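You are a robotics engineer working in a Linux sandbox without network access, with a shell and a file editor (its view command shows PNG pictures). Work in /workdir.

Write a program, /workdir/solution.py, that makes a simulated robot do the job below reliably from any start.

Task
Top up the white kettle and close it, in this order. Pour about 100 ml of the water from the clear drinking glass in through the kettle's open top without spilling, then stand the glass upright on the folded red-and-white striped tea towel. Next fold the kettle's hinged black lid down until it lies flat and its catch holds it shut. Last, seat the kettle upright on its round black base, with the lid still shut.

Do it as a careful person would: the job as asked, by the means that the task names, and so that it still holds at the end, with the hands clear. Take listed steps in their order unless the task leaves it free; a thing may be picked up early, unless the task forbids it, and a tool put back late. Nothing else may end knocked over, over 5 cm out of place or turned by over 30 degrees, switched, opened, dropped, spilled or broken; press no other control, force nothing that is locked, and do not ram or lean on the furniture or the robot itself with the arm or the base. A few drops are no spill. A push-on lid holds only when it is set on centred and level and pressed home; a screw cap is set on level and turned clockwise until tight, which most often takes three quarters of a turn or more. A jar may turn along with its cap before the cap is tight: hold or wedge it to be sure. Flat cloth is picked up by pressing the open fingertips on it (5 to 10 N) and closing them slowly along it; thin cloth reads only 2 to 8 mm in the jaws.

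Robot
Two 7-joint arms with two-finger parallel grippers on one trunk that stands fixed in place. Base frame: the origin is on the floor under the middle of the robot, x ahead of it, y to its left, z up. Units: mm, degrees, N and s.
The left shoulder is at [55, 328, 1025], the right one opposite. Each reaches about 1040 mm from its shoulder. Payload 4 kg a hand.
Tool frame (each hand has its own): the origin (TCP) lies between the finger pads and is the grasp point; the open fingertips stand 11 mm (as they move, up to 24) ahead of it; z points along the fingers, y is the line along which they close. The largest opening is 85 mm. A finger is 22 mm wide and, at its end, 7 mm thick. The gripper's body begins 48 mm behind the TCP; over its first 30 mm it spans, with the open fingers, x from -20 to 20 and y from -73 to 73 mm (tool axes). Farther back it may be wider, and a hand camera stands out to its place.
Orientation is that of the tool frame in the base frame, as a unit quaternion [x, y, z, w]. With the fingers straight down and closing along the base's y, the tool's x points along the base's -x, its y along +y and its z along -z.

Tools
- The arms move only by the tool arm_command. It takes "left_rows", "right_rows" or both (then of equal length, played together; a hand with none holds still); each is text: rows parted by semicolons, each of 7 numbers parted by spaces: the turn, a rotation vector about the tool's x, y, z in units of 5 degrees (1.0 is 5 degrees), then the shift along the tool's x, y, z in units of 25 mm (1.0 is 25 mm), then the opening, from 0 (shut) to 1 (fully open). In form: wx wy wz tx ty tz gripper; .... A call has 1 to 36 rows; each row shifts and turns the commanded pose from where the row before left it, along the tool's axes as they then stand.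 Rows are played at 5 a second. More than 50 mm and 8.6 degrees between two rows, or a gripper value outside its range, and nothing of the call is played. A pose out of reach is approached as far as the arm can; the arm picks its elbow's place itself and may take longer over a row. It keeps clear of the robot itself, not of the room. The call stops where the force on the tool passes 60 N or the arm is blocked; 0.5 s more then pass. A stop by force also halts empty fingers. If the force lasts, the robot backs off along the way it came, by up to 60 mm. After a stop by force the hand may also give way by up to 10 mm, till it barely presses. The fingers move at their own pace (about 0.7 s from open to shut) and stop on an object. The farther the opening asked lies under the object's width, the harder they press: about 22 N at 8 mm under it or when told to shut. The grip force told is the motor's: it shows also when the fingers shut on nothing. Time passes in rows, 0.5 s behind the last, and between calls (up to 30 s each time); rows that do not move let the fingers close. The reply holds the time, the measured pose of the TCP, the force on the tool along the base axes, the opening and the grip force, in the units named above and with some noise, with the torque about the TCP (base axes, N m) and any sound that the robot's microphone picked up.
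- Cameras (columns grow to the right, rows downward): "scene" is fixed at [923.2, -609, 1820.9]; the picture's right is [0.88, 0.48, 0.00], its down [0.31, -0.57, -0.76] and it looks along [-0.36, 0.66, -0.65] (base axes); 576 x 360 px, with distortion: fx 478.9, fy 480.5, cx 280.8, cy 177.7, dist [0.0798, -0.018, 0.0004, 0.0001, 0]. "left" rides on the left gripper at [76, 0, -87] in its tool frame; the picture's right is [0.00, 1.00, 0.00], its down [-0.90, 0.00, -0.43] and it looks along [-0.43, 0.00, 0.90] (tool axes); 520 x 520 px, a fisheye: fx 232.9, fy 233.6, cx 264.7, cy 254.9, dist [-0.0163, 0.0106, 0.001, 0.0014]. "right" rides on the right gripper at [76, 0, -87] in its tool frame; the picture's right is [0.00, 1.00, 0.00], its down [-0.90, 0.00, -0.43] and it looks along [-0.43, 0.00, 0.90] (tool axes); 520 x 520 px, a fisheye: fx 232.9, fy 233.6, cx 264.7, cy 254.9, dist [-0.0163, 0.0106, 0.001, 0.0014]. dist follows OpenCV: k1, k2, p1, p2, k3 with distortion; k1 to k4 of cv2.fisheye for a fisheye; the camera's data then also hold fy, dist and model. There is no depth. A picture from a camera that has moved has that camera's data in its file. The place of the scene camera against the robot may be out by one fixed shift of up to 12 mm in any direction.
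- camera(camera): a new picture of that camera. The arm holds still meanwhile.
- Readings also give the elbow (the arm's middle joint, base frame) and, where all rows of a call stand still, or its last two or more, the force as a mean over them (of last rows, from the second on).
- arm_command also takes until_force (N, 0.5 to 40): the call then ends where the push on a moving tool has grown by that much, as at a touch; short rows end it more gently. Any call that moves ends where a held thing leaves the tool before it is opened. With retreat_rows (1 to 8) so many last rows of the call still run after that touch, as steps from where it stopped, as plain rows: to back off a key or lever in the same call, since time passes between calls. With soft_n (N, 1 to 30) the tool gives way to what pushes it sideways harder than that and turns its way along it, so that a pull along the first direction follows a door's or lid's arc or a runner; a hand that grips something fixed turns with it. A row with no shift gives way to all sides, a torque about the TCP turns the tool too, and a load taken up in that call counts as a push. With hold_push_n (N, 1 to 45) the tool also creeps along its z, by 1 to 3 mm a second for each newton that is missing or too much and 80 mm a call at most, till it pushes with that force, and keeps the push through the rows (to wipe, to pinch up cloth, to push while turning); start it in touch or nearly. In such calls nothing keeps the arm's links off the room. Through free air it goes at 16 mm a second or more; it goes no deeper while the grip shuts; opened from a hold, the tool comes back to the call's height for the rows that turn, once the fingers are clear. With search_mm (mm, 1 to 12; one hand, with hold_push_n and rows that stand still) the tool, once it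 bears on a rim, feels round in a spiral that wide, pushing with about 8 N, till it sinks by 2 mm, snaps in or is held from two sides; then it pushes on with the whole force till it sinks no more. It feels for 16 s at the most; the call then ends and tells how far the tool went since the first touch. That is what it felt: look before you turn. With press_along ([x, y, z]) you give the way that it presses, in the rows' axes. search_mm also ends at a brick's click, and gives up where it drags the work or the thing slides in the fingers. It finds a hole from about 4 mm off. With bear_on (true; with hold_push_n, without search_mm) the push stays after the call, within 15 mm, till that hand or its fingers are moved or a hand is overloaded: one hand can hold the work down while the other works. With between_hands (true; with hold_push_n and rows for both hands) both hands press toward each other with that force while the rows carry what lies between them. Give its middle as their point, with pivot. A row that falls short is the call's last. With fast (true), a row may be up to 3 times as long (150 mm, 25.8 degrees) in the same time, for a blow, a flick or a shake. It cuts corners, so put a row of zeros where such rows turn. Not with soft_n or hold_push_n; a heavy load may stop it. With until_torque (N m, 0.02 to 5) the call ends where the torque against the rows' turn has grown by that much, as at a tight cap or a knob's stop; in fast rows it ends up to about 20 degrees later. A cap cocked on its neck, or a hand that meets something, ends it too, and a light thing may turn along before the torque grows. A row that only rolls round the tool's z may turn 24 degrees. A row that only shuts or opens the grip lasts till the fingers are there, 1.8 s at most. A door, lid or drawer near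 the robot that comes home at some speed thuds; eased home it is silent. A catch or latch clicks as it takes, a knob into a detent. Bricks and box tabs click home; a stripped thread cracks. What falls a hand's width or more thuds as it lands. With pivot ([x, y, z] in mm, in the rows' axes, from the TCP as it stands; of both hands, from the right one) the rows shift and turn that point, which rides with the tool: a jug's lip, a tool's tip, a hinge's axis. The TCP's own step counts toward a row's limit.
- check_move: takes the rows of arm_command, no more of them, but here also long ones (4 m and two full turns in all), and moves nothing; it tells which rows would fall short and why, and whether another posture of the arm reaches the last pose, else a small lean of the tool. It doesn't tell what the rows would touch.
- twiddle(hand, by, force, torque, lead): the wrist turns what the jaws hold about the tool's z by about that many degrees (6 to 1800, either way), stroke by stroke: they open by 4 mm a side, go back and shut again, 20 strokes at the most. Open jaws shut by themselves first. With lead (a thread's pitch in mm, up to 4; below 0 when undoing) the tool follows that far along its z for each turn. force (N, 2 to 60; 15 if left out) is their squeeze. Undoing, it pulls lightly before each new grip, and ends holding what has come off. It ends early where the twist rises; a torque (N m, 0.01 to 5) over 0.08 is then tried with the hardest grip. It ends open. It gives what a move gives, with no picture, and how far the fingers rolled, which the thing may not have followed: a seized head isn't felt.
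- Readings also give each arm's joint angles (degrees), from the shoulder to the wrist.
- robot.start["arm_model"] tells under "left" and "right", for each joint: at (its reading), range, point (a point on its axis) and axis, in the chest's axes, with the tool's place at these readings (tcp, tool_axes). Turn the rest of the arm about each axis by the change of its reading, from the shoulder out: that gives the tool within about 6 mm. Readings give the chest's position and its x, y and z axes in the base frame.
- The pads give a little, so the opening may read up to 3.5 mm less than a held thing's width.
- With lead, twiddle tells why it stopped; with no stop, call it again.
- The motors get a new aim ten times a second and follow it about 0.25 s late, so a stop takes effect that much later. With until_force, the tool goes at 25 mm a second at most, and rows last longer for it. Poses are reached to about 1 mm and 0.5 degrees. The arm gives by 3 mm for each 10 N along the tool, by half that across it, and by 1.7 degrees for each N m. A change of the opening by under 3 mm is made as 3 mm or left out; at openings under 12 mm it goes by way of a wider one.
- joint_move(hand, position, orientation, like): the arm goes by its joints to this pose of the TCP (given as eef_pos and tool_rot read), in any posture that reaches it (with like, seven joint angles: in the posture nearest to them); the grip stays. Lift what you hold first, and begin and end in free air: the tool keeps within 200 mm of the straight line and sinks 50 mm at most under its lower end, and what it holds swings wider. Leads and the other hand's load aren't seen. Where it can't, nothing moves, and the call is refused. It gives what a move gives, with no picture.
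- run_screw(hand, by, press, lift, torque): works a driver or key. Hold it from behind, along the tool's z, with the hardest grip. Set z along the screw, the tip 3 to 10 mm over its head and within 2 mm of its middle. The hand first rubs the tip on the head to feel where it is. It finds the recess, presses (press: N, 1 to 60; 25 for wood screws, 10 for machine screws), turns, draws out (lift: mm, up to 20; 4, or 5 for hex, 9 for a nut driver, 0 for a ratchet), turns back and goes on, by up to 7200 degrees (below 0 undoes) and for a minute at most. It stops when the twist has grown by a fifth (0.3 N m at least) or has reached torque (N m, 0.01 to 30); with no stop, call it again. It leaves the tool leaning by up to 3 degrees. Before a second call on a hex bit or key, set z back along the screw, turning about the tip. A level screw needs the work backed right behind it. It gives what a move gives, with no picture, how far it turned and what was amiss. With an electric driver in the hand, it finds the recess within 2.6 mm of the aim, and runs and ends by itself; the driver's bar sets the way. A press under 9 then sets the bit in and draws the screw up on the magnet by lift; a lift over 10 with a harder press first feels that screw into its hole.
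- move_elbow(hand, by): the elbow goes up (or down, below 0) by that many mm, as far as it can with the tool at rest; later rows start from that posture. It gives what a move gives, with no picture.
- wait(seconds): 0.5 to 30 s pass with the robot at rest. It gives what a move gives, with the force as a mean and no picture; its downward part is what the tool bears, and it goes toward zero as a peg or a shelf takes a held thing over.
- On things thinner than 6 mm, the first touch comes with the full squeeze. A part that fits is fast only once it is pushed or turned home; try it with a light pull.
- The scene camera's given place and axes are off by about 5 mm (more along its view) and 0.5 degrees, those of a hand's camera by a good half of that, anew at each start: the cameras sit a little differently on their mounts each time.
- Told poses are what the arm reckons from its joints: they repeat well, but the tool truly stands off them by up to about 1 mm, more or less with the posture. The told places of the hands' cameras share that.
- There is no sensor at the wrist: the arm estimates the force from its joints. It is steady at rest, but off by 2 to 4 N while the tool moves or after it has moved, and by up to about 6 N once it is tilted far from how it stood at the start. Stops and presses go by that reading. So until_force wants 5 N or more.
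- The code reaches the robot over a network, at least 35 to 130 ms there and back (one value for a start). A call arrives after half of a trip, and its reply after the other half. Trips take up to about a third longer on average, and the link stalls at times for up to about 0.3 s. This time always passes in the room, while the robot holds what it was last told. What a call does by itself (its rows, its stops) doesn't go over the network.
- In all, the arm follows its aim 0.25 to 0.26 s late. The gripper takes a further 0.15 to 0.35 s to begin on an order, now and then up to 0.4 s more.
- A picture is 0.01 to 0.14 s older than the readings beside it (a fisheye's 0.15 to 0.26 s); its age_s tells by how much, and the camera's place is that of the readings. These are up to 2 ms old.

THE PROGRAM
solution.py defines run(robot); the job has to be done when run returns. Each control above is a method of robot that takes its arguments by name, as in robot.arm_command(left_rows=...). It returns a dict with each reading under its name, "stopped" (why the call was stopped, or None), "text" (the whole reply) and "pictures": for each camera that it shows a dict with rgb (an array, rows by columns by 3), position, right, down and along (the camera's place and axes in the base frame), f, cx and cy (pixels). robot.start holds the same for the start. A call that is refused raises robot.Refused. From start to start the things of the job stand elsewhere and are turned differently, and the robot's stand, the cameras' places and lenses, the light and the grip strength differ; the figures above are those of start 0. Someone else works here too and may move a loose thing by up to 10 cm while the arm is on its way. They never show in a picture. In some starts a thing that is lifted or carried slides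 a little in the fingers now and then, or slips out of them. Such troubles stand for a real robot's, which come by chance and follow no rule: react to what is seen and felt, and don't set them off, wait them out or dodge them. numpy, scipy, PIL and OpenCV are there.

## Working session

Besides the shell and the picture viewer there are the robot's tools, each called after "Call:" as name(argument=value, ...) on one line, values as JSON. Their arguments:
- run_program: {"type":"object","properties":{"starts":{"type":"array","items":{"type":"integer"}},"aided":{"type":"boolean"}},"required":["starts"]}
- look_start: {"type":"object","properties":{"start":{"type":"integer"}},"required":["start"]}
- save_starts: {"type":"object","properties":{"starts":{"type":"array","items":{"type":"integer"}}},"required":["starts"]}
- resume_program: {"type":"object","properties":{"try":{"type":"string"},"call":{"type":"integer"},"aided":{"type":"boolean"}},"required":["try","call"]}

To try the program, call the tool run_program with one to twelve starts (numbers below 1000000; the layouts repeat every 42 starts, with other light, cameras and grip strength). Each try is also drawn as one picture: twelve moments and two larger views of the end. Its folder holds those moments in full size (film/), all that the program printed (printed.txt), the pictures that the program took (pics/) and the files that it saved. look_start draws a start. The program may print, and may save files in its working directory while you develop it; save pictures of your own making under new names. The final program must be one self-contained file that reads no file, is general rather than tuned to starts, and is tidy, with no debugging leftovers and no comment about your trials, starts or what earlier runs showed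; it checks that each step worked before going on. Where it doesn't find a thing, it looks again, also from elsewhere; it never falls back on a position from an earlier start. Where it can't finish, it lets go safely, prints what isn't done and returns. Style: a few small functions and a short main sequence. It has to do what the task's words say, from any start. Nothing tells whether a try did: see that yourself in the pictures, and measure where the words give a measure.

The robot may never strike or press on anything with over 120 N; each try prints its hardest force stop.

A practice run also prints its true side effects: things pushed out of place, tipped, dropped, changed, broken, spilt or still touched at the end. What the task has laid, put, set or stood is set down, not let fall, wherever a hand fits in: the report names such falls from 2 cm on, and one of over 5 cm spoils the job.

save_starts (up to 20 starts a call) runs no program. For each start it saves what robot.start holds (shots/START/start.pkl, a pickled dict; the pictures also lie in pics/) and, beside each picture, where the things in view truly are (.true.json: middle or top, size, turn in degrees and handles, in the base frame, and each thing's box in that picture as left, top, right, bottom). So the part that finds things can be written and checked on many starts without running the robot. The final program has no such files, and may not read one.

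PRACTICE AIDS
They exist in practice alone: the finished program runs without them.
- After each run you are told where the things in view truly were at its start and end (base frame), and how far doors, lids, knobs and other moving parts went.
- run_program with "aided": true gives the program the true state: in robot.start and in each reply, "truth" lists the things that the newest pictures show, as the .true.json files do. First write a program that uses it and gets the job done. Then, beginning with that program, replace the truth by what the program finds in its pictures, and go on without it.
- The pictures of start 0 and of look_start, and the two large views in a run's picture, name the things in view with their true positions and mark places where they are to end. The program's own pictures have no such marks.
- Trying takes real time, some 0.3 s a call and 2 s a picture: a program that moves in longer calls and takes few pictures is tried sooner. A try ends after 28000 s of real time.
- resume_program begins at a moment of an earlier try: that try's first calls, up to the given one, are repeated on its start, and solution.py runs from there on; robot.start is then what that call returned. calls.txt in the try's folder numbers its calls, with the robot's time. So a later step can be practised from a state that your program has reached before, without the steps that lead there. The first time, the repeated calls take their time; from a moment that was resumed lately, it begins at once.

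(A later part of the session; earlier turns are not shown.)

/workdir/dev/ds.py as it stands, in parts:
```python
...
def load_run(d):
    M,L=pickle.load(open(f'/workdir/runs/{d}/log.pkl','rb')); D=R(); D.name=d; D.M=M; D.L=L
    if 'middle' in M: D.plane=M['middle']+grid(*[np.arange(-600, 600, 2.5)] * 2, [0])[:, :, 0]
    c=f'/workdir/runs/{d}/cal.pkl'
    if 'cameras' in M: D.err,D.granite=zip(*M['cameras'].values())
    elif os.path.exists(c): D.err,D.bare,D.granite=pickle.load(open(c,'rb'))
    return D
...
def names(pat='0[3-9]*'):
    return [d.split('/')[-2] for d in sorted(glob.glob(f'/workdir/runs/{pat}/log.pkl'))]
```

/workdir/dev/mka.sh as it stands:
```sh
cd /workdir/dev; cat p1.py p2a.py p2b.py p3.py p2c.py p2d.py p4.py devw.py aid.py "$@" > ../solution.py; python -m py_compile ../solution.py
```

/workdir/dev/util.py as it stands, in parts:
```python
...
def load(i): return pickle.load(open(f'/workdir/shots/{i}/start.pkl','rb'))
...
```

```bash
cd /workdir/dev; cat p2d.py; cat devw.py aid.py; cat x9.py; cat xr.py; cat x10.py
```

```text
# ---------------------------------------------------------------- keeping track

SEEN = {"kettle": 120, "towel": 60, "base": 18, "bottle": 45, "tin": 30, "glass": 30}
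BYSTANDERS = ("bottle", "tin")
NEARBY = grid(*[np.arange(-120, 121, 60)] * 2, [0]).reshape(-1, 3)


def search(pictures, world, name, tiles, *guesses):
    """The best score and pose of a standing thing on the tiles or near the guesses; a bystander's is rough."""
    found = candidates(pictures, world, name, tiles, 3)
    if name not in BYSTANDERS:
        found = best_first(map(Fit(pictures, world, name).settle, [*guesses, *(place for _, place in found)]))
    return found[0]


def discover(pictures, world):
    """Place the things by these pictures, a bystander even if little of it shows. Tells whether all were plain."""
    plain = True
    for name, least in SEEN.items():
        score, place = search(pictures, world, name, world.tiles)
        plain &= score > least
        if score > (2 if name in BYSTANDERS else least):
            world[name] = place
    return plain


def follow_up(pictures, world, name):
    """The pose of a thing at its known place or, if that shows empty, nearby; None if it does not show."""
    fit = Fit(pictures, world, name)
    score, place = fit.refine(world[name])
    if score < fit.due(place) - SEEN[name] / 4:
        guesses = [pose(shift) @ place for shift in 0.7 * NEARBY] if name in ROUND else [place]
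        score, place = search(pictures, world, name, place[:3, 3] + NEARBY, *guesses)
    return place if score > max(SEEN[name], fit.due(place)) else None


def spot_bystander(pictures, world, name):
    score, place = search(pictures, world, name, world[name][:3, 3] + NEARBY if name in world else world.tiles)
    if score > SEEN[name] and (name not in world or apart(place, world[name])[0] > 25):
        world[name] = place


def read_lid(pictures, world):
    """The lid's angle, open or shut; it takes clear signs to change the last one."""
    def score(angle):
        trial = world.but()
        trial.lid_angle = angle
        return Fit(pictures, trial, "kettle").best(world["kettle"], np.eye(4)[None], 2)[0] + 40 * (angle == world.lid_angle)

    return max((0, LID_OPEN), key=score)


def fit_rim(picture, glass):
    """The pose of the held glass, which may have slid along its axis, from the dark line of its rim."""
    lines = np.tanh(3 * cv2.morphologyEx(picture.light, cv2.MORPH_BLACKHAT, np.ones((11, 11))))
    lines, rim = cv2.GaussianBlur(lines, (0, 0), 1), ring(38.3, GLASS_TOP, 120)
    slides = np.array([pose(shift) for shift in itertools.product(range(-7, 8), range(-3, 4), range(-45, 26))])
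    for moves in (slides, *[small_moves((0, 1, 2, 4), np.arange(-1, 1.1, 0.5), GLASS_TOP * UP)] * 3):
        places = glass @ moves
        glass = places[picture.sample(lines, placed(places, rim)).sum(1).argmax()]
    return glass


def fit_hooked(fit, kettle):
    """The pose of the hooked kettle, which may have swung about its handle."""
    def swung(yaw):
        return kettle @ turned(np.eye(4), (-3 * np.sign(yaw), 0, yaw), np.array([118, 0, 168]))

    shifts = small_moves((0, 1, 2), np.arange(-24, 25, 8))
    far = best_first(fit.best(swung(yaw), shifts, 5) for yaw in (20, -20, 35, -35))[0][1]
    return best_first(fit.refine(guess) for guess in (kettle, swung(7), swung(-7), far))[0][1]


BOWL = np.array([(31.5, 8.0), (37.2, GLASS_TOP)])
CAPACITY = 333.0
VOLUMES = np.arange(5.0, 300.0)
LIP_HEAD = 3.5


def volume_under(glass, levels):
    """The ml that the glass holds up to each level."""
    radii, heights = np.linspace(*BOWL, 85).T
    dry = glass[2, 3] + heights * glass[2, 2] - np.reshape(levels, (-1, 1))
    dry = np.clip(dry / np.hypot(radii * np.hypot(*glass[2, :2]), 0.6), -1, 1)
    return CAPACITY * np.average(np.arccos(dry) - dry * np.sqrt(1 - dry ** 2), 1, radii ** 2) / np.pi


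def tilt_to_keep(volume):
    """The tilt at which that much stays in the glass; the flow ends with the water a little over the lip."""
    tilts = np.arange(90, 20, -2)
    kept = [volume_under(pose(turn=(0, tilt, 0)) @ pose(-BOWL[1, 0] * heading(0) - GLASS_TOP * UP), LIP_HEAD)[0]
            for tilt in tilts]
    return np.interp(volume, kept, tilts)


def fill_scores(picture, glass):
    """For each volume, how well the far edge of its surface shows; the water is darker and cooler than the air."""
    low, high = (placed(glass, ring(radius, height, 96)) for radius, height in BOWL)
    levels = np.arange(low[:, 2].min(), high[:, 2].min(), 0.25)
    part = (levels[:, None] - low[:, 2]) / (high - low)[:, 2]
    shore, up = low + part[..., None] * (high - low), 1.3 * unit(high - low)
    far = np.sum(unit(shore - picture.eye) * unit(high - high.mean(0)), -1) > 0.25
    contrast = sum(np.tanh(3 * (picture.sample(image, shore + up) - picture.sample(image, shore - up)))
                   for image in (picture.light, -picture.coolness))
    return np.interp(VOLUMES, volume_under(glass, levels), np.sum(contrast * (far & (0 < part) & (part < 0.93)), 1))


def track_load(arm, world, pictures):
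    """Correct the held thing's place in the hand; a look at the glass also tells of its fill."""
    name, grip = arm.load
    if name == "glass":
        if not arm.holds():
            raise Unfinished("the glass has slipped from the hand")
        world[name] = fit_rim(pictures[0], arm.pose @ arm.first_grip)
        world.fill = world.fill + fill_scores(pictures[0], world[name])
    else:
        world[name] = fit_hooked(Fit(pictures, world, name), arm.pose @ grip)
    arm.load = name, np.linalg.inv(arm.pose) @ world[name]


def observe(arm, world, target=None):
    """Look, and correct the places of the load, the target and whatever has been moved. Tells if the target showed."""
    pictures, shown = arm.look(), False
    if arm.load:
        track_load(arm, world, pictures)
    for name in LEAST_CONTRAST:
        if name == target or name not in (arm.holding, *world.done_with):
            place = follow_up(pictures, world, name)
            if place is not None and (name == target or apart(place, world[name])[0] > 20):
                world[name] = place
                shown |= name == target
    for name in BYSTANDERS:
        spot_bystander(pictures, world, name)
    if shown and target == "kettle":
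        world.lid_angle = read_lid(pictures, world)
    return shown
# dev helpers: true world of a saved start
def true_poses(T):
    W={}
    if 'kettle' in T:
        k=T['kettle']; c=np.array(k['centre'][:2]+[0.])-33*heading(k['yaw']); c[2]=k['foot_top_z'][0] if k['tilt']==0 else k['centre'][2]-98
        W['kettle']=pose(c,k['yaw']*UP); lid=T.get('kettle lid')
        if k['tilt'] and lid and lid['centre'][2]-k['centre'][2]<115:
            d=(np.array(lid['centre'])-k['centre'])@W['kettle'][:3,:3]; ty=np.degrees(np.arctan2(d[0],d[2])-np.arctan2(4.7-33,101)); tx=-np.degrees(np.arctan2(d[1],101))
            K=pose(k['centre'],k['yaw']*UP)@pose(turn=(tx,ty,0)); W['kettle']=K@pose((-33,0,-98))
    for a,b in (('glass','drinking glass'),('towel','folded tea towel'),('base','kettle base'),('bottle','bottle of washing-up liquid'),('tin','empty condensed milk tin')):
        if b in T:
            t=T[b]; c=t.get('centre') or t['top']; W[a]=pose(list(c[:2])+[c[2]-46 if a=='glass' else WORKTOP],t['yaw']*UP*(a=='towel'))
    return W
def idle_points(arm):
    tool_pose,points=arm.chain(arm.joints)
    spine=line([*points[1:],tool_pose[:3,3]],25)
    return np.vstack([spine[:,None]+5.5*STAR,MAST[:,None]+4*STAR]).reshape(-1,3)

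# ---- dev harness: logging, and comparing perception with the truth
import pickle,sys,traceback,time
np.set_printoptions(precision=1,suppress=True,linewidth=200)
LOG=[]; TRACE=[]; TRUTH={}; META={}; FRESH=set()
class Proxy:
    def __init__(s,robot): s._r=robot; s.start=robot.start; s.Refused=robot.Refused; s.n=0; s.last=robot.start; s.note(robot.start)
    def note(s,r):
        for t in r.get('truth',[]): TRUTH.setdefault(t['name'],{}).update(t); FRESH.add(t['name'])
    def __getattr__(s,name):
        def call(**k):
            try: r=getattr(s._r,name)(**k); s.n+=1
            except s.Refused as e: print(' REFUSED',str(e)[:200],np.array(k.get('like',0)),end=''); raise
            if name=='camera':
                if k['camera']!='scene': FRESH.clear()
                s.note(r); st=[f.name for f in traceback.extract_stack()]
                LOG.append(dict(where=[x for x in st if x in globals() and x not in('run','look','_real','_observe')],n=s.n,cam=k['camera'],pic=r['pictures'][k['camera']],truth=r.get('truth'),all=copy.deepcopy(TRUTH),last={a:b for a,b in s.last.items() if a not in('pictures','truth')}))
            elif name!='check_move':
                s.last=r; TRACE.append((s.n,name,{a:b for a,b in r.items() if a not in('pictures','truth')}))
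                if 'heard' in r['text']: print(' [%d'%s.n,[l for l in r['text'].split('\n') if 'heard' in l][0][7:40]+']',end='')
            return r
        return call
LIMIT={'kettle':5,'glass':5,'base':6,'towel':22,'bottle':20,'tin':20}
def compare(world,names):
    W=true_poses(TRUTH)
    for n in names:
        if n in W and n in world:
            e,a=np.hypot(*(world[n]-W[n])[:2,3]),apart(world[n],W[n])[1]
            if e>LIMIT[n] or (n=='kettle' and a>4): print(' ERR%d %s %.0f'%(len(LOG)-2,n[:2],e)+('/%.0f'%a if n=='kettle' else ''),end='')
_observe=observe
def observe(arm,world,target=None):
    before=world.but(); load=arm.load; shown=_observe(arm,world,target)
    for l in LOG[-2:]: l.update(name=target,load=load,before=(dict(before),before.lid_angle),after=(dict(world),world.lid_angle),grip=arm.load)
    if target and not shown: print(' UNSEEN%d'%(len(LOG)-2),target[:2],end='')
    moved_=[n for n in before if n!=arm.holding and apart(before[n],world[n])[0]>15]
    for n in moved_: print(' MOVED%d %s %.0f'%(len(LOG)-2,n[:2],apart(before[n],world[n])[0]),end='')
    if before.lid_angle!=world.lid_angle: print(' LID%.0f'%world.lid_angle,end='')
    if TRUTH: compare(world,{target,*moved_,arm.holding if not arm.hooks or world['kettle'][2,3]<960 else None})
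    return shown
_survey=survey
def survey(robot):
    arm,world=_survey(robot); META.update(hand=arm.hand,walls=world.walls,cameras=arm.cameras,idle=world.own_body,world=dict(world),tiles=world.tiles,middle=worktop_middle(Picture(robot.start["pictures"]["scene"])))
    n,d=world.walls; print('%s w%d'%(arm.hand[0],len(d)),end='')
    if len(d)==2:
        for nm,ex in(('bottle',(551,98)),('tin',(452,76))):
            if nm not in world or np.abs(d-n@world[nm][:3,3]-ex).max()>20: print(' ODD',nm,nm in world and d-n@world[nm][:3,3],end='')
    compare(world,['kettle','glass','base','towel']); return arm,world
_real=run
def run(robot):
    t=time.process_time()
    try: _real(Proxy(robot))
    except Exception as e: print(' FAILED',repr(e)[:130],[(f.name,f.lineno) for f in traceback.extract_tb(sys.exc_info()[2])][2:][-4:],end='')
    if 'kettle base' in TRUTH:
        W=true_poses(TRUTH); print(' END',(W['kettle']-W['base'])[:2,3],'z',TRUTH['kettle']['centre'][2]-1025,'tilt',TRUTH['kettle']['tilt'],end='')
    print(' cpu%.0f'%(time.process_time()-t))
    META['trace']=TRACE; META['start']={k:v for k,v in robot.start.items()}
    pickle.dump((META,LOG),open('log.pkl','wb'))

# ---- fault injection; the kind goes by the start number
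import os
START=int(os.getcwd().split('start')[-1]); KIND='ABCDEFGHIJKL'[(START//42)%12]; DONE=set(); RNG=np.random.default_rng(START)
print(KIND,end=' ')
def shift(arm,world,name):
    others=cKDTree(np.vstack([placed(world[o],world.shape(o)) for o in world if o not in(name,arm.holding)]))
    for _ in range(200):
        P=pose(RNG.uniform(60,100)*heading(RNG.uniform(0,360)))@world[name]; pts=placed(P,world.shape(name))
        if others.query(pts)[0].min()>15 and np.all(pts@world.walls[0].T<world.walls[1]-10) and np.linalg.norm((P[:3,3]-arm.shoulder)[:2])<max(880,np.linalg.norm((world[name][:3,3]-arm.shoulder)[:2])):
            print(' SHIFT',name,(P-world[name])[:2,3],end=''); world[name]=P; return
def before(fn,kinds,action,cond=lambda *a,**k:True):
    real=globals()[fn]
    def wrapped(arm,world,*a,**k):
        if KIND in kinds and not DONE and cond(arm,world,*a,**k): DONE.add(1); action(arm,world)
        return real(arm,world,*a,**k)
    if real in STEPS:
        items=[(wrapped if s is real else s,t) for s,t in STEPS.items()]; STEPS.clear(); STEPS.update(items)
    globals()[fn]=wrapped
def fail(arm,world): raise Unfinished('INJECTED')
before('take_glass','A',lambda a,w:shift(a,w,'glass'))
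before('approach','B',lambda a,w:shift(a,w,'kettle'),lambda a,w,n,*r,**k:n=='kettle' and a.load)
before('stand_glass','C',lambda a,w:shift(a,w,'towel'))
before('shut_lid','D',lambda a,w:shift(a,w,'kettle'))
before('hook_kettle','E',lambda a,w:shift(a,w,'kettle'))
before('lower_kettle','F',lambda a,w:shift(a,w,'base'))
before('track_load','G',fail,lambda a,w,p:w.to_keep is not None)
before('observe','H',fail,lambda a,w,t=None:t=='base' and a.hooks)
before('observe','K',fail,lambda a,w,t=None:t=='towel')
before('approach','L',lambda a,w:shift(a,w,'glass'),lambda a,w,n,*r,**k:n=='glass' and not r[1:] and not k)
_ttk=tilt_to_keep
def tilt_to_keep(v):
    if KIND=='I' and not DONE: DONE.add(1); v+=40
    return _ttk(v)
_follow=Arm.follow
def follow(s,poses,mm=40,degrees=7,**o):
    if KIND=='J' and not DONE and s.holding=='glass' and mm==6:
        DONE.add(1); _follow(s,[pose(12*UP)@s.pose],6); s.opening=84; _follow(s,poses,6); s.opening=0; return _follow(s,[s.pose])
    return _follow(s,poses,mm,degrees,**o)
Arm.follow=follow
def restore(robot,run,i,when='after',opening=OPEN):
    M,L=pickle.load(open('/workdir/runs/%s/log.pkl'%run,'rb')); st=dict(M['start']); st.update(robot.start); robot.start=st
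    arm=Arm(robot,M['hand']); arm.other=Arm(robot,'left' if M['hand']=='right' else 'right'); arm.cameras=M['cameras']; arm.opening=opening
    world=World(M['walls'],M['idle'],M['tiles']); world.update(L[i][when][0]); world.lid_angle=L[i][when][1]; world.found=M['world']; arm.load=L[i]['grip']; arm.first_grip=glass_grip(15)
    META.update({k:v for k,v in M.items() if k not in('trace','start')}); return arm,world

def run(robot):
    robot=Proxy(robot); arm,world=restore(robot,'043_start4211',46); side=-1
    def rel():
        arm.look(); T=TRUTH['kettle']; return abs((T['yaw']-bearing(arm.pose[:3,2])+180)%360-180)-90,T['tilt']
    arm.look(); home=true_poses(TRUTH)['kettle']
    for pitch,bias,deep in VARIANTS:
        g=np.linalg.inv(pose(deep*heading((90-bias)*side))@tool((125.5,0,121),(90-bias)*side,pitch,50*side))
        globals()['kettle_grip']=lambda s:g
        arm.look(); world['kettle']=true_poses(TRUTH)['kettle']; plan=hook_plan(world,side)
        if not LOG[4:]: go_to(arm,world,{side:plan},('kettle',))
        arm.go(plan[:2],12); arm.go(plan[2:3],5); arm.grip(60); arm.load=('kettle',g); up=pose(65*UP)@plan[2]; arm.go([up],5)
        print(pitch,bias,deep,': %.0f/%.0f'%rel(),'w%.0f'%arm.width,end=' |')
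        for k in range(7):
            arm.call('arm_command',left_rows='0 0 0 0 0 0 %.3f'%(70/85)); arm.call('arm_command',left_rows='0 0 0 0 0 0 %.3f'%(60/85)); r=rel(); print(' %.0f/%.0f'%r,end='')
            if arm.weight<7 or r[0]>22: print(' STOP',end=''); break
        print(' F%.0f z%.0f'%(arm.weight,TRUTH['kettle']['centre'][2]-1008))
        K=true_poses(TRUTH)['kettle']; down=pose([*(home-K)[:2,3],912-K[2,3]])@arm.pose
        arm.follow([pose(25*UP)@down],5); arm.follow([pose(-4*UP)@down],4); arm.load=None; arm.look(); world['kettle']=true_poses(TRUTH)['kettle']; arm.opening=OPEN
        away,low=hook_plan(world,side)[:2]; arm.go([low,low,away],6)
VARIANTS=[(10,4,14),(10,8,14),(4,0,14),(10,0,14),(4,4,14),(10,0,24),(10,4,20)]
```

```bash
cd /workdir/dev; cat tr.py a5.py a6.py; ls ../runs | tail -40
```

```text
import sys,pickle,numpy as np
np.set_printoptions(precision=0,suppress=True,linewidth=200)
M,L=pickle.load(open(f'/workdir/runs/{sys.argv[1]}/log.pkl','rb')); h=M['hand']; a,b=int(sys.argv[2]),int(sys.argv[3])
for n,name,r in M['trace']:
    if a<=n<=b: print(n,name[:7],'%.0fs'%r['time'],np.array(r[h+'_eef_pos']),'F',np.array(r[h+'_ft_force']),'w%.1f'%r[h+'_gripper_width'],'el',np.array(r[h+'_elbow']),(r['stopped'] or '')[26:70],np.array(r[h+'_joint angles']) if len(sys.argv)>4 else '')
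from ds import *
D=load_run(sys.argv[1])
for i in range(int(sys.argv[2]),len(D.L),2):
    l=D.L[i]; T=D.L[i+1]['all']; a=arm_at(D,l['last']); W=true_at(D,i); K=l['after'][0]['kettle']
    print(i,l['n'],l['where'][1:-1],'true',T['kettle']['centre'],T['kettle']['yaw'],'tilt',T['kettle']['tilt'],'lid',T['kettle lid']['centre'],'| bel',K[:3,3],'%.0f'%bearing(K[:3,0]),'%.0f'%np.degrees(np.arccos(K[2,2])),'tool yaw %.0f'%bearing(a.pose[:3,2]),'base',W['base'][:2,3],l['after'][0]['base'][:2,3])
from ds import *
for d in names('03[1-9]*')+names('04*'):
    try: D=load_run(d)
    except Exception as e: continue
    h=D.M.get('hand'); 
    if not h: continue
    rows=[];ns=[]
    for i in range(0,len(D.L)-1,2):
        l=D.L[i]
        if l.get('load') and l['load'][0]=='kettle' and 'kettle' in D.L[i+1]['all']:
            T=D.L[i+1]['all']['kettle']; a=arm_at(D,l['last']); rel=(T['yaw']-bearing(a.pose[:3,2])+180)%360-180
            rows.append('%.0f/%.0f'%(abs(rel)-90,T['tilt'])); ns.append(l['n'])
    if not rows: continue
    tr=[(n,r) for n,_,r in D.M['trace'] if ns[0]-3<=n<=ns[-1]]
    w=np.array([r[h+'_gripper_width'] for n,r in tr]); w=w[w<80]; g=np.array([r[h+'_grasp_force'] for n,r in tr])
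    print(d[:3],d[9:],'+' if rel>0 else '-',' '.join(rows[:5]),'w %.1f %.1f %.1f'%(w.min(),np.median(w),w.max()),'g %.0f'%np.median(g),'left',sum('left the tool' in (r['stopped'] or '') for n,r in tr))
042_start4211
042_start4213
042_start4216
042_start4217
042_start4218
042_start4219
042_start4221
043_start4211
043_start4222
043_start4225
043_start4226
043_start4227
043_start4228
043_start4229
043_start4230
043_start4231
043_start4232
044_start4233
044_start4234
044_start4235
044_start4236
044_start4237
044_start4238
044_start4239
044_start4240
044_start4241
045_start5043
045_start5089
045_start5137
045_start5182
045_start5226
045_start5269
045_start5312
045_start5355
045_start5399
045_start5419
045_start5464
045_start5507
046_start4211
047_start4211
```

```bash
cd /workdir/dev; sh mka.sh; python a5.py 045_start5419 30 | tail -12; python - <<'E'
import pickle
M,L=pickle.load(open('/workdir/runs/045_start5419/log.pkl','rb'))
print([ (l['n'],l['where'][1:]) for l in L[::2]][-12:])
E
```

```text
30 178 ['pour', 'take_glass', 'approach', 'observe'] true [859.0, -84.0, 1008.0] -120.0 tilt 0 lid [849.0, -103.0, 1166.0] | bel [877.4 -58.6 910. ] -120 0 tool yaw -0 base [953. 324.] [955.4 323.7]
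32 185 ['pour', 'take_glass', 'observe'] true [859.0, -84.0, 1008.0] -120.0 tilt 0 lid [849.0, -103.0, 1166.0] | bel [877.4 -58.6 910. ] -120 0 tool yaw 0 base [953. 324.] [955.4 323.7]
34 198 ['pour', 'approach', 'observe'] true [859.0, -84.0, 1008.0] -120.0 tilt 0 lid [849.0, -103.0, 1166.0] | bel [877.7 -57.1 910. ] -119 0 tool yaw -50 base [953. 324.] [955.4 323.7]
[(484, ['seat_kettle', 'best_side', 'arrange_kettle', 'approach', 'observe', 'observe']), (500, ['seat_kettle', 'best_side', 'arrange_kettle', 'observe', 'observe']), (509, ['seat_kettle', 'hook_kettle', 'inspect', 'approach', 'observe', 'observe']), (517, ['seat_kettle', 'hook_kettle', 'approach', 'observe', 'observe']), (526, ['seat_kettle', 'hook_kettle', 'observe', 'observe']), (532, ['seat_kettle', 'lower_kettle', 'approach', 'observe', 'observe']), (538, ['seat_kettle', 'lower_kettle', 'observe', 'observe']), (542, ['seat_kettle', 'lower_kettle', 'observe', 'observe']), (546, ['seat_kettle', 'lower_kettle', 'observe', 'observe']), (553, ['seat_kettle', 'unhook', 'observe', 'observe']), (562, ['seat_kettle', 'inspect', 'approach', 'observe', 'observe']), (565, ['seat_kettle', 'observe', 'observe'])]Traceback (most recent call last):
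  File "/workdir/dev/a5.py", line 4, in <module>
    l=D.L[i]; T=D.L[i+1]['all']; a=arm_at(D,l['last']); W=true_at(D,i); K=l['after'][0]['kettle']
                                                                          ~^^^^^^^^^
KeyError: 'after'
```

```bash
cd /workdir/dev; cat ds.py ed.py; python a6.py
```

```text
# dataset from logs
import pickle,sys,glob,time,os
for f in('p1','p2a','p2b','p3','p2c','p2d','p4','devw'): exec(open(f+'.py').read())
import util
np.set_printoptions(precision=1,suppress=True,linewidth=200)
class R: pass
def arm_at(D,reply,h=None):
    r=R(); r.start=D.M['start']; a=Arm(r,h or D.M['hand']); a.reply=reply; return a
def load_run(d):
    M,L=pickle.load(open(f'/workdir/runs/{d}/log.pkl','rb')); D=R(); D.name=d; D.M=M; D.L=L
    if 'middle' in M: D.plane=M['middle']+grid(*[np.arange(-600, 600, 2.5)] * 2, [0])[:, :, 0]
    c=f'/workdir/runs/{d}/cal.pkl'
    if 'cameras' in M: D.err,D.granite=zip(*M['cameras'].values())
    elif os.path.exists(c): D.err,D.bare,D.granite=pickle.load(open(c,'rb'))
    return D
def pic(D,i):
    l=D.L[i]; k=int(l['cam']=='scene')
    return Picture(l['pic'],np.vstack([arm_at(D,l['last'],h).body for h in('left','right')]),D.err[k],D.granite[k])
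def true_at(D,i):
    j=i+1 if i+1<len(D.L) and D.L[i]['cam']!='scene' and D.L[i+1]['cam']=='scene' else i
    return true_poses(D.L[j]['all'])
def world_at(D,i,when='before'):
    w=World(D.M['walls'],D.M['idle'],D.M.get('tiles')); w.update(D.L[i][when][0]); w.lid_angle=D.L[i][when][1]; return w
def names(pat='0[3-9]*'):
    return [d.split('/')[-2] for d in sorted(glob.glob(f'/workdir/runs/{pat}/log.pkl'))]
def sub(f,*pairs):
    s=open(f).read()
    for a,b in zip(pairs[::2],pairs[1::2]):
        assert s.count(a)==1,(f,s.count(a),a); s=s.replace(a,b)
    open(f,'w').write(s)
def cut(f,a,b,new):
    s=open(f).read(); i=s.index(a); j=s.index(b,i+1) if b else len(s); open(f,'w').write(s[:i]+new+s[j:])
032 1 + -4/4 -5/2 -6/3 -6/1 -5/1 w 58.7 61.2 62.6 g 16 left 0
032 3 - -1/4 w 63.2 63.2 63.6 g 17 left 0
032 5 + -1/5 w 62.8 62.8 63.5 g 18 left 0
032 7 - -2/4 -8/4 -6/2 -4/1 w 62.0 62.4 63.2 g 18 left 0
033 14 + -2/3 -2/1 -1/0 -2/1 -1/2 w 61.3 62.7 64.1 g 17 left 0
033 20 - -3/3 -2/0 -1/0 -0/1 w 63.3 63.6 63.6 g 18 left 0
033 23 - -4/2 -5/2 -5/1 -4/1 w 60.9 63.8 65.3 g 18 left 0
033 24 - -3/3 -1/0 -0/0 1/0 0/1 w 64.0 64.0 64.0 g 15 left 0
033 3 - -4/4 -4/0 -3/1 -3/1 w 60.5 60.9 61.2 g 4 left 0
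033 5 + -3/3 3/2 -1/1 -1/1 w 61.2 62.5 69.1 g 18 left 0
039 4202 - -2/4 1/1 4/3 2/0 w 60.0 61.2 68.9 g 17 left 0
039 4204 - -3/4 -1/1 -0/2 -2/1 w 60.0 60.4 62.1 g 2 left 1
039 4206 - -2/3 -1/1 -0/1 0/1 0/2 w 61.2 61.6 63.7 g 18 left 0
039 4208 + -4/3 -1/1 -0/1 -9/4 -11/2 w 57.7 61.2 62.6 g 17 left 1
039 4210 - -2/2 -0/0 2/0 3/2 w 63.3 63.3 63.7 g 17 left 0
039 4212 + -3/3 -7/1 -8/2 -11/3 -11/4 w 56.4 60.7 62.9 g 1 left 1
039 4215 - -2/3 -2/1 -2/1 -2/2 w 63.6 63.6 64.0 g 16 left 0
039 4216 - -3/2 4/2 3/2 1/1 -6/6 w 58.9 61.5 64.1 g 15 left 1
042 4200 + -5/4 -6/2 -4/2 -4/2 -5/3 w 55.3 61.2 61.2 g 4 left 1
042 4208 + -2/3 -1/1 0/1 -2/1 -7/3 w 59.1 61.9 70.0 g 18 left 1
042 4209 + -3/2 1/2 2/2 0/3 w 60.9 61.9 63.6 g 17 left 1
042 4213 + -2/3 0/0 0/0 0/1 w 62.3 62.3 63.4 g 17 left 0
042 4216 - -3/3 4/3 3/2 1/1 w 62.1 62.3 64.1 g 16 left 0
042 4217 + -3/3 -3/1 -2/0 -2/0 w 61.6 62.9 63.7 g 16 left 0
042 4218 - -2/3 0/0 1/1 1/1 0/1 w 62.4 62.8 62.8 g 15 left 0
042 4219 - -1/3 0/1 1/0 1/0 w 63.1 63.6 63.6 g 16 left 0
042 4221 + -2/2 -1/0 -0/1 -1/1 0/1 w 64.0 64.0 64.7 g 15 left 0
043 4211 + -3/3 -1/0 2/1 2/1 w 62.8 62.8 63.5 g 16 left 0
043 4222 + -5/3 -5/0 -4/1 -5/3 0/4 w 59.7 61.2 63.2 g 0 left 2
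043 4225 + -3/3 -4/1 -5/1 -5/2 -10/3 w 57.3 62.7 64.6 g 15 left 1
043 4226 - -2/3 -1/0 -0/1 -0/0 w 61.6 62.8 63.2 g 18 left 0
043 4227 + -4/4 -1/1 -1/0 -1/1 w 62.3 62.3 63.7 g 16 left 0
043 4228 - -2/3 1/1 -0/1 1/1 w 62.9 62.9 62.9 g 15 left 0
043 4229 + -2/2 -2/0 -2/0 -2/1 w 63.7 63.7 64.5 g 17 left 0
043 4230 - -2/3 -1/1 -1/1 -1/0 w 62.4 63.2 66.4 g 16 left 0
043 4231 - -3/3 -2/1 -1/0 0/1 w 62.7 63.0 63.2 g 16 left 0
043 4232 - -2/4 -1/1 1/1 3/1 w 61.0 61.0 62.2 g 17 left 0
044 4233 - -2/4 -1/0 -0/0 -1/1 w 61.5 61.5 62.1 g 17 left 0
044 4234 + -2/3 -2/0 -2/1 -2/1 w 63.2 64.0 64.3 g 16 left 0
044 4235 + -2/2 -0/1 0/2 0/2 -0/3 w 57.4 63.1 63.8 g 16 left 0
044 4236 - -2/3 -1/0 2/1 4/2 2/0 w 61.2 61.9 62.9 g 18 left 0
044 4237 - -2/3 -1/1 0/0 -0/0 w 61.1 61.1 62.4 g 18 left 0
044 4238 - -2/3 -0/0 0/0 1/0 w 62.8 63.2 63.2 g 17 left 0
044 4239 + -2/4 2/3 37/6 43/4 44/2 w 60.1 61.2 69.5 g 17 left 1
044 4240 - -5/4 -4/0 -2/1 -1/1 w 61.2 61.6 63.2 g 17 left 0
044 4241 + -1/3 -0/2 1/2 1/2 -4/4 w 56.1 61.5 62.9 g 17 left 0
045 5043 - -2/3 -1/0 2/2 1/1 w 64.0 64.0 67.0 g 18 left 0
045 5137 + -3/2 -3/1 -0/1 1/1 w 62.0 62.0 63.6 g 19 left 0
045 5182 - -4/3 -3/0 -4/1 -6/1 -6/0 w 59.9 63.2 64.0 g 16 left 1
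045 5226 - -3/2 2/2 1/1 -0/1 -1/1 w 59.9 60.6 63.2 g 0 left 1
045 5269 - -3/3 -2/1 -0/2 -1/1 -1/1 w 55.1 61.6 69.7 g 17 left 0
045 5312 - -2/3 1/1 -0/0 0/0 w 63.2 63.5 64.1 g 19 left 0
045 5355 + -1/3 -2/1 -0/2 -0/2 0/2 w 62.1 64.0 65.9 g 15 left 0
045 5399 - -2/4 -2/0 -0/0 -1/0 w 61.2 61.2 61.6 g 18 left 0
045 5419 + -3/3 41/19 -4/3 -1/1 -1/1 w 22.7 60.5 64.3 g 0 left 3
045 5464 + -2/3 -0/0 -0/0 -0/0 w 62.5 62.5 63.5 g 20 left 0
045 5507 + -2/3 0/1 0/1 0/0 w 61.9 61.9 63.6 g 18 left 0
```

```bash
cd /workdir/dev; cat ../runs/045_start5419/printed.txt; python - <<'E'
import pickle
M,L=pickle.load(open('/workdir/runs/045_start5419/log.pkl','rb'))
print([ (l['n'],l['where'][1:-1]) for l in L[::2] if l['n']>330 and l['n']<490])
E
python tr.py 045_start5419 375 445
```

```text
J  againl w2 arrange [ 0. 50.] arrange [ 0. 53.] arrange [ 0. 45.] MOVED22 ti 35 ERR22 ti 46 MOVED26 ti 45 ERR26 gl 7 regrasp down 18.4 MOVED28 ti 35 ERR28 ti 37 MOVED32 ti 35 water 187 -> 90 seats [-2. 12.] arrange [  0. -30.] arrange [  0. -45.] arrange [60.  0.] arrange [  0. -45.] [385 click] seats [-2. 12.] unwind lift 18 short 15 cannot cannot cannotTrouble: the arm stopped: stopped in row 15 (left hand): the arm was blocked (hand on something outside); the commanded pose is now the measured one.
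 down 71.1 MOVED84 ke 84 MOVED84 ba 57 seats [-66. -10.] arrange [  0. -30.] lift 15 short 60 cannot off [ 2.2  1.2 18.6] F10 final [2.1 2.8]All done.
 END [4.9 2.6] z -1.0 tilt 0 cpu86
[(334, ['shut_lid', 'best_side', 'arrange_kettle', 'approach', 'observe']), (344, ['shut_lid', 'best_side', 'arrange_kettle', 'observe']), (357, ['shut_lid', 'best_side', 'arrange_kettle', 'approach', 'observe']), (374, ['shut_lid', 'best_side', 'arrange_kettle', 'observe']), (383, ['shut_lid', 'approach', 'observe']), (389, ['shut_lid', 'observe']), (401, ['seat_kettle', 'inspect', 'approach', 'observe']), (409, ['seat_kettle', 'hook_kettle', 'inspect', 'approach', 'observe']), (432, ['seat_kettle', 'hook_kettle', 'approach', 'observe']), (441, ['seat_kettle', 'hook_kettle', 'observe']), (446, ['seat_kettle', 'lower_kettle', 'approach', 'observe']), (466, ['seat_kettle', 'inspect', 'approach', 'observe']), (472, ['seat_kettle', 'inspect', 'approach', 'observe']), (484, ['seat_kettle', 'best_side', 'arrange_kettle', 'approach', 'observe'])]
376 arm_com 521s [ 764.   63. 1135.] F [ 0.  1. -2.] w0.0 el [ 356.  157. 1269.]  
377 joint_m 523s [ 745.   67. 1166.] F [ 0.  1. -1.] w0.0 el [ 297.  188. 1342.]  
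378 joint_m 524s [ 726.   71. 1198.] F [ 2.  1. -0.] w0.0 el [ 250.  220. 1384.]  
379 joint_m 526s [ 706.   75. 1230.] F [-0.  2. -1.] w0.0 el [ 209.  262. 1413.]  
380 joint_m 527s [ 693.   78. 1250.] F [-2.  0. -1.] w0.0 el [ 188.  289. 1424.]  
381 joint_m 529s [ 687.   78. 1262.] F [0. 0. 0.] w0.0 el [ 182.  309. 1427.]  
382 wait 530s [ 687.   79. 1262.] F [ 0. -0. -0.] w0.0 el [ 182.  309. 1427.]  
385 arm_com 536s [ 805.  -56. 1155.] F [-0.  1.  0.] w0.0 el [ 312.  221. 1343.]  
386 arm_com 538s [ 809.  -60. 1136.] F [-2.  4.  6.] w0.0 el [ 318.  218. 1338.]  
387 arm_com 539s [ 809.  -62. 1190.] F [ 0.  3. -1.] w0.0 el [ 320.  211. 1334.]  
388 wait 540s [ 809.  -62. 1190.] F [-0.  2. -0.] w0.0 el [ 320.  212. 1334.]  
391 arm_com 542s [ 809.  -62. 1190.] F [-0.  2. -0.] w84.8 el [ 320.  212. 1334.]  
392 joint_m 544s [ 794.    4. 1169.] F [ 2. -0. -0.] w84.8 el [ 278.  240. 1374.]  
393 joint_m 546s [ 784.   47. 1154.] F [ 0. -1.  0.] w84.8 el [ 257.  248. 1388.]  
394 joint_m 547s [ 780.   69. 1147.] F [0. 0. 0.] w84.8 el [ 249.  250. 1392.]  
395 joint_m 549s [ 774.   91. 1140.] F [-0.  2. -0.] w84.8 el [ 242.  252. 1396.]  
396 joint_m 550s [ 769.  113. 1133.] F [ 0. -0.  1.] w84.8 el [ 237.  254. 1399.]  
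397 joint_m 552s [ 764.  135. 1126.] F [-0. -0.  4.] w84.8 el [ 233.  254. 1401.]  
398 joint_m 553s [ 754.  179. 1111.] F [ 1. -1.  3.] w84.8 el [ 233.  263. 1403.]  
399 joint_m 555s [ 739.  246. 1090.] F [1. 1. 2.] w84.8 el [ 236.  261. 1401.]  
400 wait 556s [ 739.  245. 1090.] F [1. 0. 2.] w84.8 el [ 237.  261. 1400.]  
403 arm_com 558s [ 739.  245. 1090.] F [1. 0. 2.] w84.8 el [ 237.  261. 1400.]  
404 joint_m 560s [ 720.  120. 1139.] F [0. 1. 2.] w84.8 el [ 232.  209. 1389.]  
405 joint_m 561s [ 714.   78. 1154.] F [2. 2. 3.] w84.8 el [ 236.  190. 1381.]  
406 joint_m 563s [ 692.  -67. 1072.] F [ 0. -1.  0.] w84.8 el [ 262.   89. 1305.]  
407 joint_m 564s [ 689.  -89. 1060.] F [1. 1. 3.] w84.8 el [ 265.   73. 1287.]  
408 wait 565s [ 689.  -88. 1060.] F [1. 1. 3.] w84.8 el [ 265.   73. 1287.]  
411 joint_m 569s [ 687.  -31. 1105.] F [2. 0. 1.] w84.8 el [ 235.  144. 1360.]  
412 joint_m 571s [ 684.   46. 1164.] F [ 1. -1.  1.] w84.8 el [ 190.  236. 1414.]  
413 joint_m 572s [ 683.   84. 1192.] F [1. 1. 1.] w84.8 el [ 163.  274. 1429.]  
414 joint_m 573s [ 683.  104. 1208.] F [-0.  0.  0.] w84.8 el [ 149.  288. 1434.]  
415 joint_m 575s [ 682.  123. 1222.] F [0. 0. 0.] w84.8 el [ 137.  300. 1437.]  
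416 joint_m 577s [ 682.  142. 1237.] F [1. 0. 1.] w84.8 el [ 127.  312. 1440.]  
417 joint_m 578s [ 681.  162. 1252.] F [-1.  1. -0.] w84.8 el [ 119.  322. 1441.]  
418 joint_m 579s [ 681.  161. 1252.] F [-1.  1. -0.] w84.8 el [ 119.  322. 1441.]  
419 joint_m 582s [ 709.  154. 1462.] F [1. 1. 0.] w84.8 el [ 117.  319. 1442.]  
420 joint_m 584s [ 710.  148. 1438.] F [ 0. -0. -0.] w84.8 el [ 120.  303. 1440.]  
421 joint_m 586s [ 710.  141. 1414.] F [1. 1. 2.] w84.8 el [ 123.  282. 1438.]  
422 joint_m 587s [ 711.  129. 1366.] F [-2.  0.  2.] w84.8 el [ 131.  236. 1429.]  
423 joint_m 589s [ 711.  110. 1294.] F [-0.  1.  2.] w84.8 el [ 141.  156. 1399.]  
424 joint_m 590s [ 712.   97. 1245.] F [-0.  1.  1.] w84.8 el [ 144.  102. 1368.]  
425 joint_m 592s [ 713.   85. 1198.] F [ 1. -0.  2.] w84.8 el [ 147.   56. 1332.]  
426 joint_m 593s [ 714.   72. 1150.] F [-0.  1.  4.] w84.8 el [ 149.   16. 1290.]  
427 joint_m 594s [ 714.   66. 1126.] F [-1. -1.  3.] w84.8 el [ 150.   -1. 1269.]  
428 joint_m 596s [ 715.   60. 1101.] F [0. 1. 3.] w84.8 el [ 153.  -15. 1246.]  
429 joint_m 597s [ 715.   54. 1077.] F [ 0. -0.  2.] w84.8 el [ 157.  -27. 1226.]  
430 joint_m 599s [ 716.   41. 1029.] F [ 2. -0.  3.] w84.8 el [ 166.  -46. 1181.]  
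431 wait 600s [ 716.   41. 1029.] F [ 1. -0.  3.] w84.8 el [ 166.  -46. 1182.]  
434 arm_com 601s [ 717.   39. 1029.] F [ 0. -1.  1.] w84.8 el [ 172.  -45. 1179.]  
435 arm_com 603s [ 775.   77. 1016.] F [1. 0. 2.] w84.8 el [ 223.  -33. 1162.]  
436 arm_com 604s [ 774.   76. 1029.] F [ 1. -1. -6.] w83.8 el [ 221.  -31. 1170.]  
437 arm_com 606s [ 775.   78. 1032.] F [-1.  1.  2.] w63.4 el [ 224.  -28. 1173.]  
438 arm_com 609s [ 775.   77. 1052.] F [  0.  -1. -15.] w63.4 el [ 220.  -22. 1190.]  
439 arm_com 612s [ 774.   76. 1126.] F [  0.  -1. -14.] w62.7 el [ 220.   -0. 1232.]  
440 wait 613s [ 774.   76. 1126.] F [  0.  -1. -14.] w62.7 el [ 220.   -0. 1232.]  
443 joint_m 622s [ 832.  320. 1131.] F [  1.   1. -12.] w60.5 el [ 306.   70. 1246.]  
444 joint_m 623s [ 854.  417. 1131.] F [  1.  -1. -13.] w61.1 el [ 351.  110. 1235.]  
445 wait 625s [ 855.  415. 1131.] F [  2.   2. -14.] w64.3 el [ 350.  110. 1236.]  
```

```bash
cd /workdir/dev; cat > a10.py <<'E'
from ds import *
# weight readings while carrying the kettle
for d in names('04[2-5]*'):
    try: D=load_run(d)
    except Exception as e: continue
    h=D.M.get('hand')
    ls=[l for l in D.L[::2] if l.get('load') and l['load'][0]=='kettle']
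    if len(ls)<2: continue
    tr=[(n,k,r) for n,k,r in D.M['trace'] if ls[0]['n']-8<=n<=ls[1]['n']+3]
    print(d[9:],' '.join('%s%.0f'%(k[0] if k[0]!='a' else '',-r[h+'_ft_force'][2])+('!' if r['stopped'] else '') for n,k,r in tr))
E
python a10.py
```

```text
4200 0 0 5 -1 16 15! 15 w15 j15 j16 j15 j17 j16 j16 j16 j15 j14 j16 j15 w15 16 15
4208 -0 1 7 0 15 15 w15 j16 j16 j15 j16 j15 j15 j16 j15 j16 j15 j16 w15 15 14
4209 -2 -1 7 -2 13 13 w13 j12 j13 j11 j11 w12 12 12
4213 -0 1 10 0 16 17 w18 j17 j17 w17 16 16
4216 -1 2 10 -0 17 16 w16 j16 j15 w16 17 16
4217 -2 -1 8 0 16 16 w15 j15 j16 j15 j14 j14 j14 j14 j14 j14 j13 j16 j14 j13 w13 14 14
4218 -4 -3 4 -4 12 13 w12 j12 j12 w12 12 13
4219 -2 -3 3 -6 12 12 w12 j12 j12 j12 w12 11 14
4221 -5 -3 4 -5 10 12 w12 j12 j12 j10 j11 j10 w10 11 9
4211 1 1 8 -0 16 16 w16 j15 j15 j16 w16 16 16
4222 -3 -1 7 -3 13 13 w14 j11 j13 j12 j14 j12 j15 j14 w15 14 9!
4225 4 5 13 4 20 20 w20 j19 j19 j18 w16 18 15
4226 5 4 13 2 19 21 w21 j19 j19 j19 w19 20 18
4227 4 3 11 1 20 18 w18 j18 j17 j15 j15 w16 16 14
4228 -1 -2 4 -2 15 15 w16 j16 j15 j14 w14 15 13
4229 -1 0 10 -0 15 16 w16 j14 j14 w14 14 13
4230 -0 -0 6 -1 15 16 w16 j16 j15 j15 j15 w14 15 15
4231 -3 -2 5 -3 12 13 w13 j14 j13 j14 j13 j13 j12 j13 j12 j13 j13 j14 w14 14 12
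4232 4 5 12 4 21 20 w20 j20 j19 w19 19 17
4233 2 3 6 0 16 17 w17 j16 j17 j17 j17 j17 j17 j18 j17 j17 w17 16 16
4234 -0 1 8 -1 16 15 w15 j15 j16 j15 j16 j15 j16 j14 w14 15 14
4235 -2 -4 5 -6 12 13 w13 j10 j12 j12 j12 j14 j12 j11 j12 j12 j11 w11 11 11
4236 3 3 10 3 16 19 w19 j18 j19 j18 w18 18 17
4237 0 1 8 -1 17 16 w16 j16 j16 w15 16 14
4238 2 3 10 -1 17 16 w16 j16 j18 j15 j17 w17 16 16
4239 -0 -1 6 0 14 15 w15 j15 j15 j15 j15 j16 j15 j16 j16 j16 j14 j16 w17 17 6!
4240 0 -1 4 -4 14 14 w14 j14 j15 j13 j14 j14 j16 w16 14 15
4241 -0 -0 4 -1 14 14 w14 j14 j13 j14 j14 w14 14 12
5043 -1 -0 7 -4 14 16 w16 j14 j15 w15 13 14
5137 -1 1 11 0 16 16 w16 j16 j15 w15 16 15
5182 -0 -1 6 -0 15 14 w14 j14 j14 w14 14 2
5226 -0 -1 7 -2 15 15 w15 j12 j12 w12 15 15!
5269 -2 -0 7 1 15 15 w14 j14 w16 j14 j13
5312 4 3 10 2 19 19 w19 j18 j20 j19 w19 19 18
5355 1 2 10 1 18 18 w17 j16 j16 j16 j17 j16 j17 j16 j16 j16 j18 j16 j15 j16 j16 j16 j16 j16 16 11! 3 0 1 2 w2 2 j2 j2 j1 j2 j3 j1 j2 j1 w2 2 j2 j1 j2 w2 j2 j2 j1 j1 j2 j1 j1 j1 j1 j1 j2 j2 j0 j1 j2 j2 j1 j1 j1 w1 1 2 9 2 16 17 w17 j17 j16
5399 -3 -4 4 -3 13 12 w12 j12 j10 j14 j12 j12 j13 w13 14 15
5419 -1 -2 6 -2 15 14 w14 j12 j13 w14 5! -2!
5464 -1 0 5 -3 15 15 w16 j15 j14 j15 w15 15 13
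5507 1 1 8 0 16 16 w16 j16 j14 w15 15 14
```

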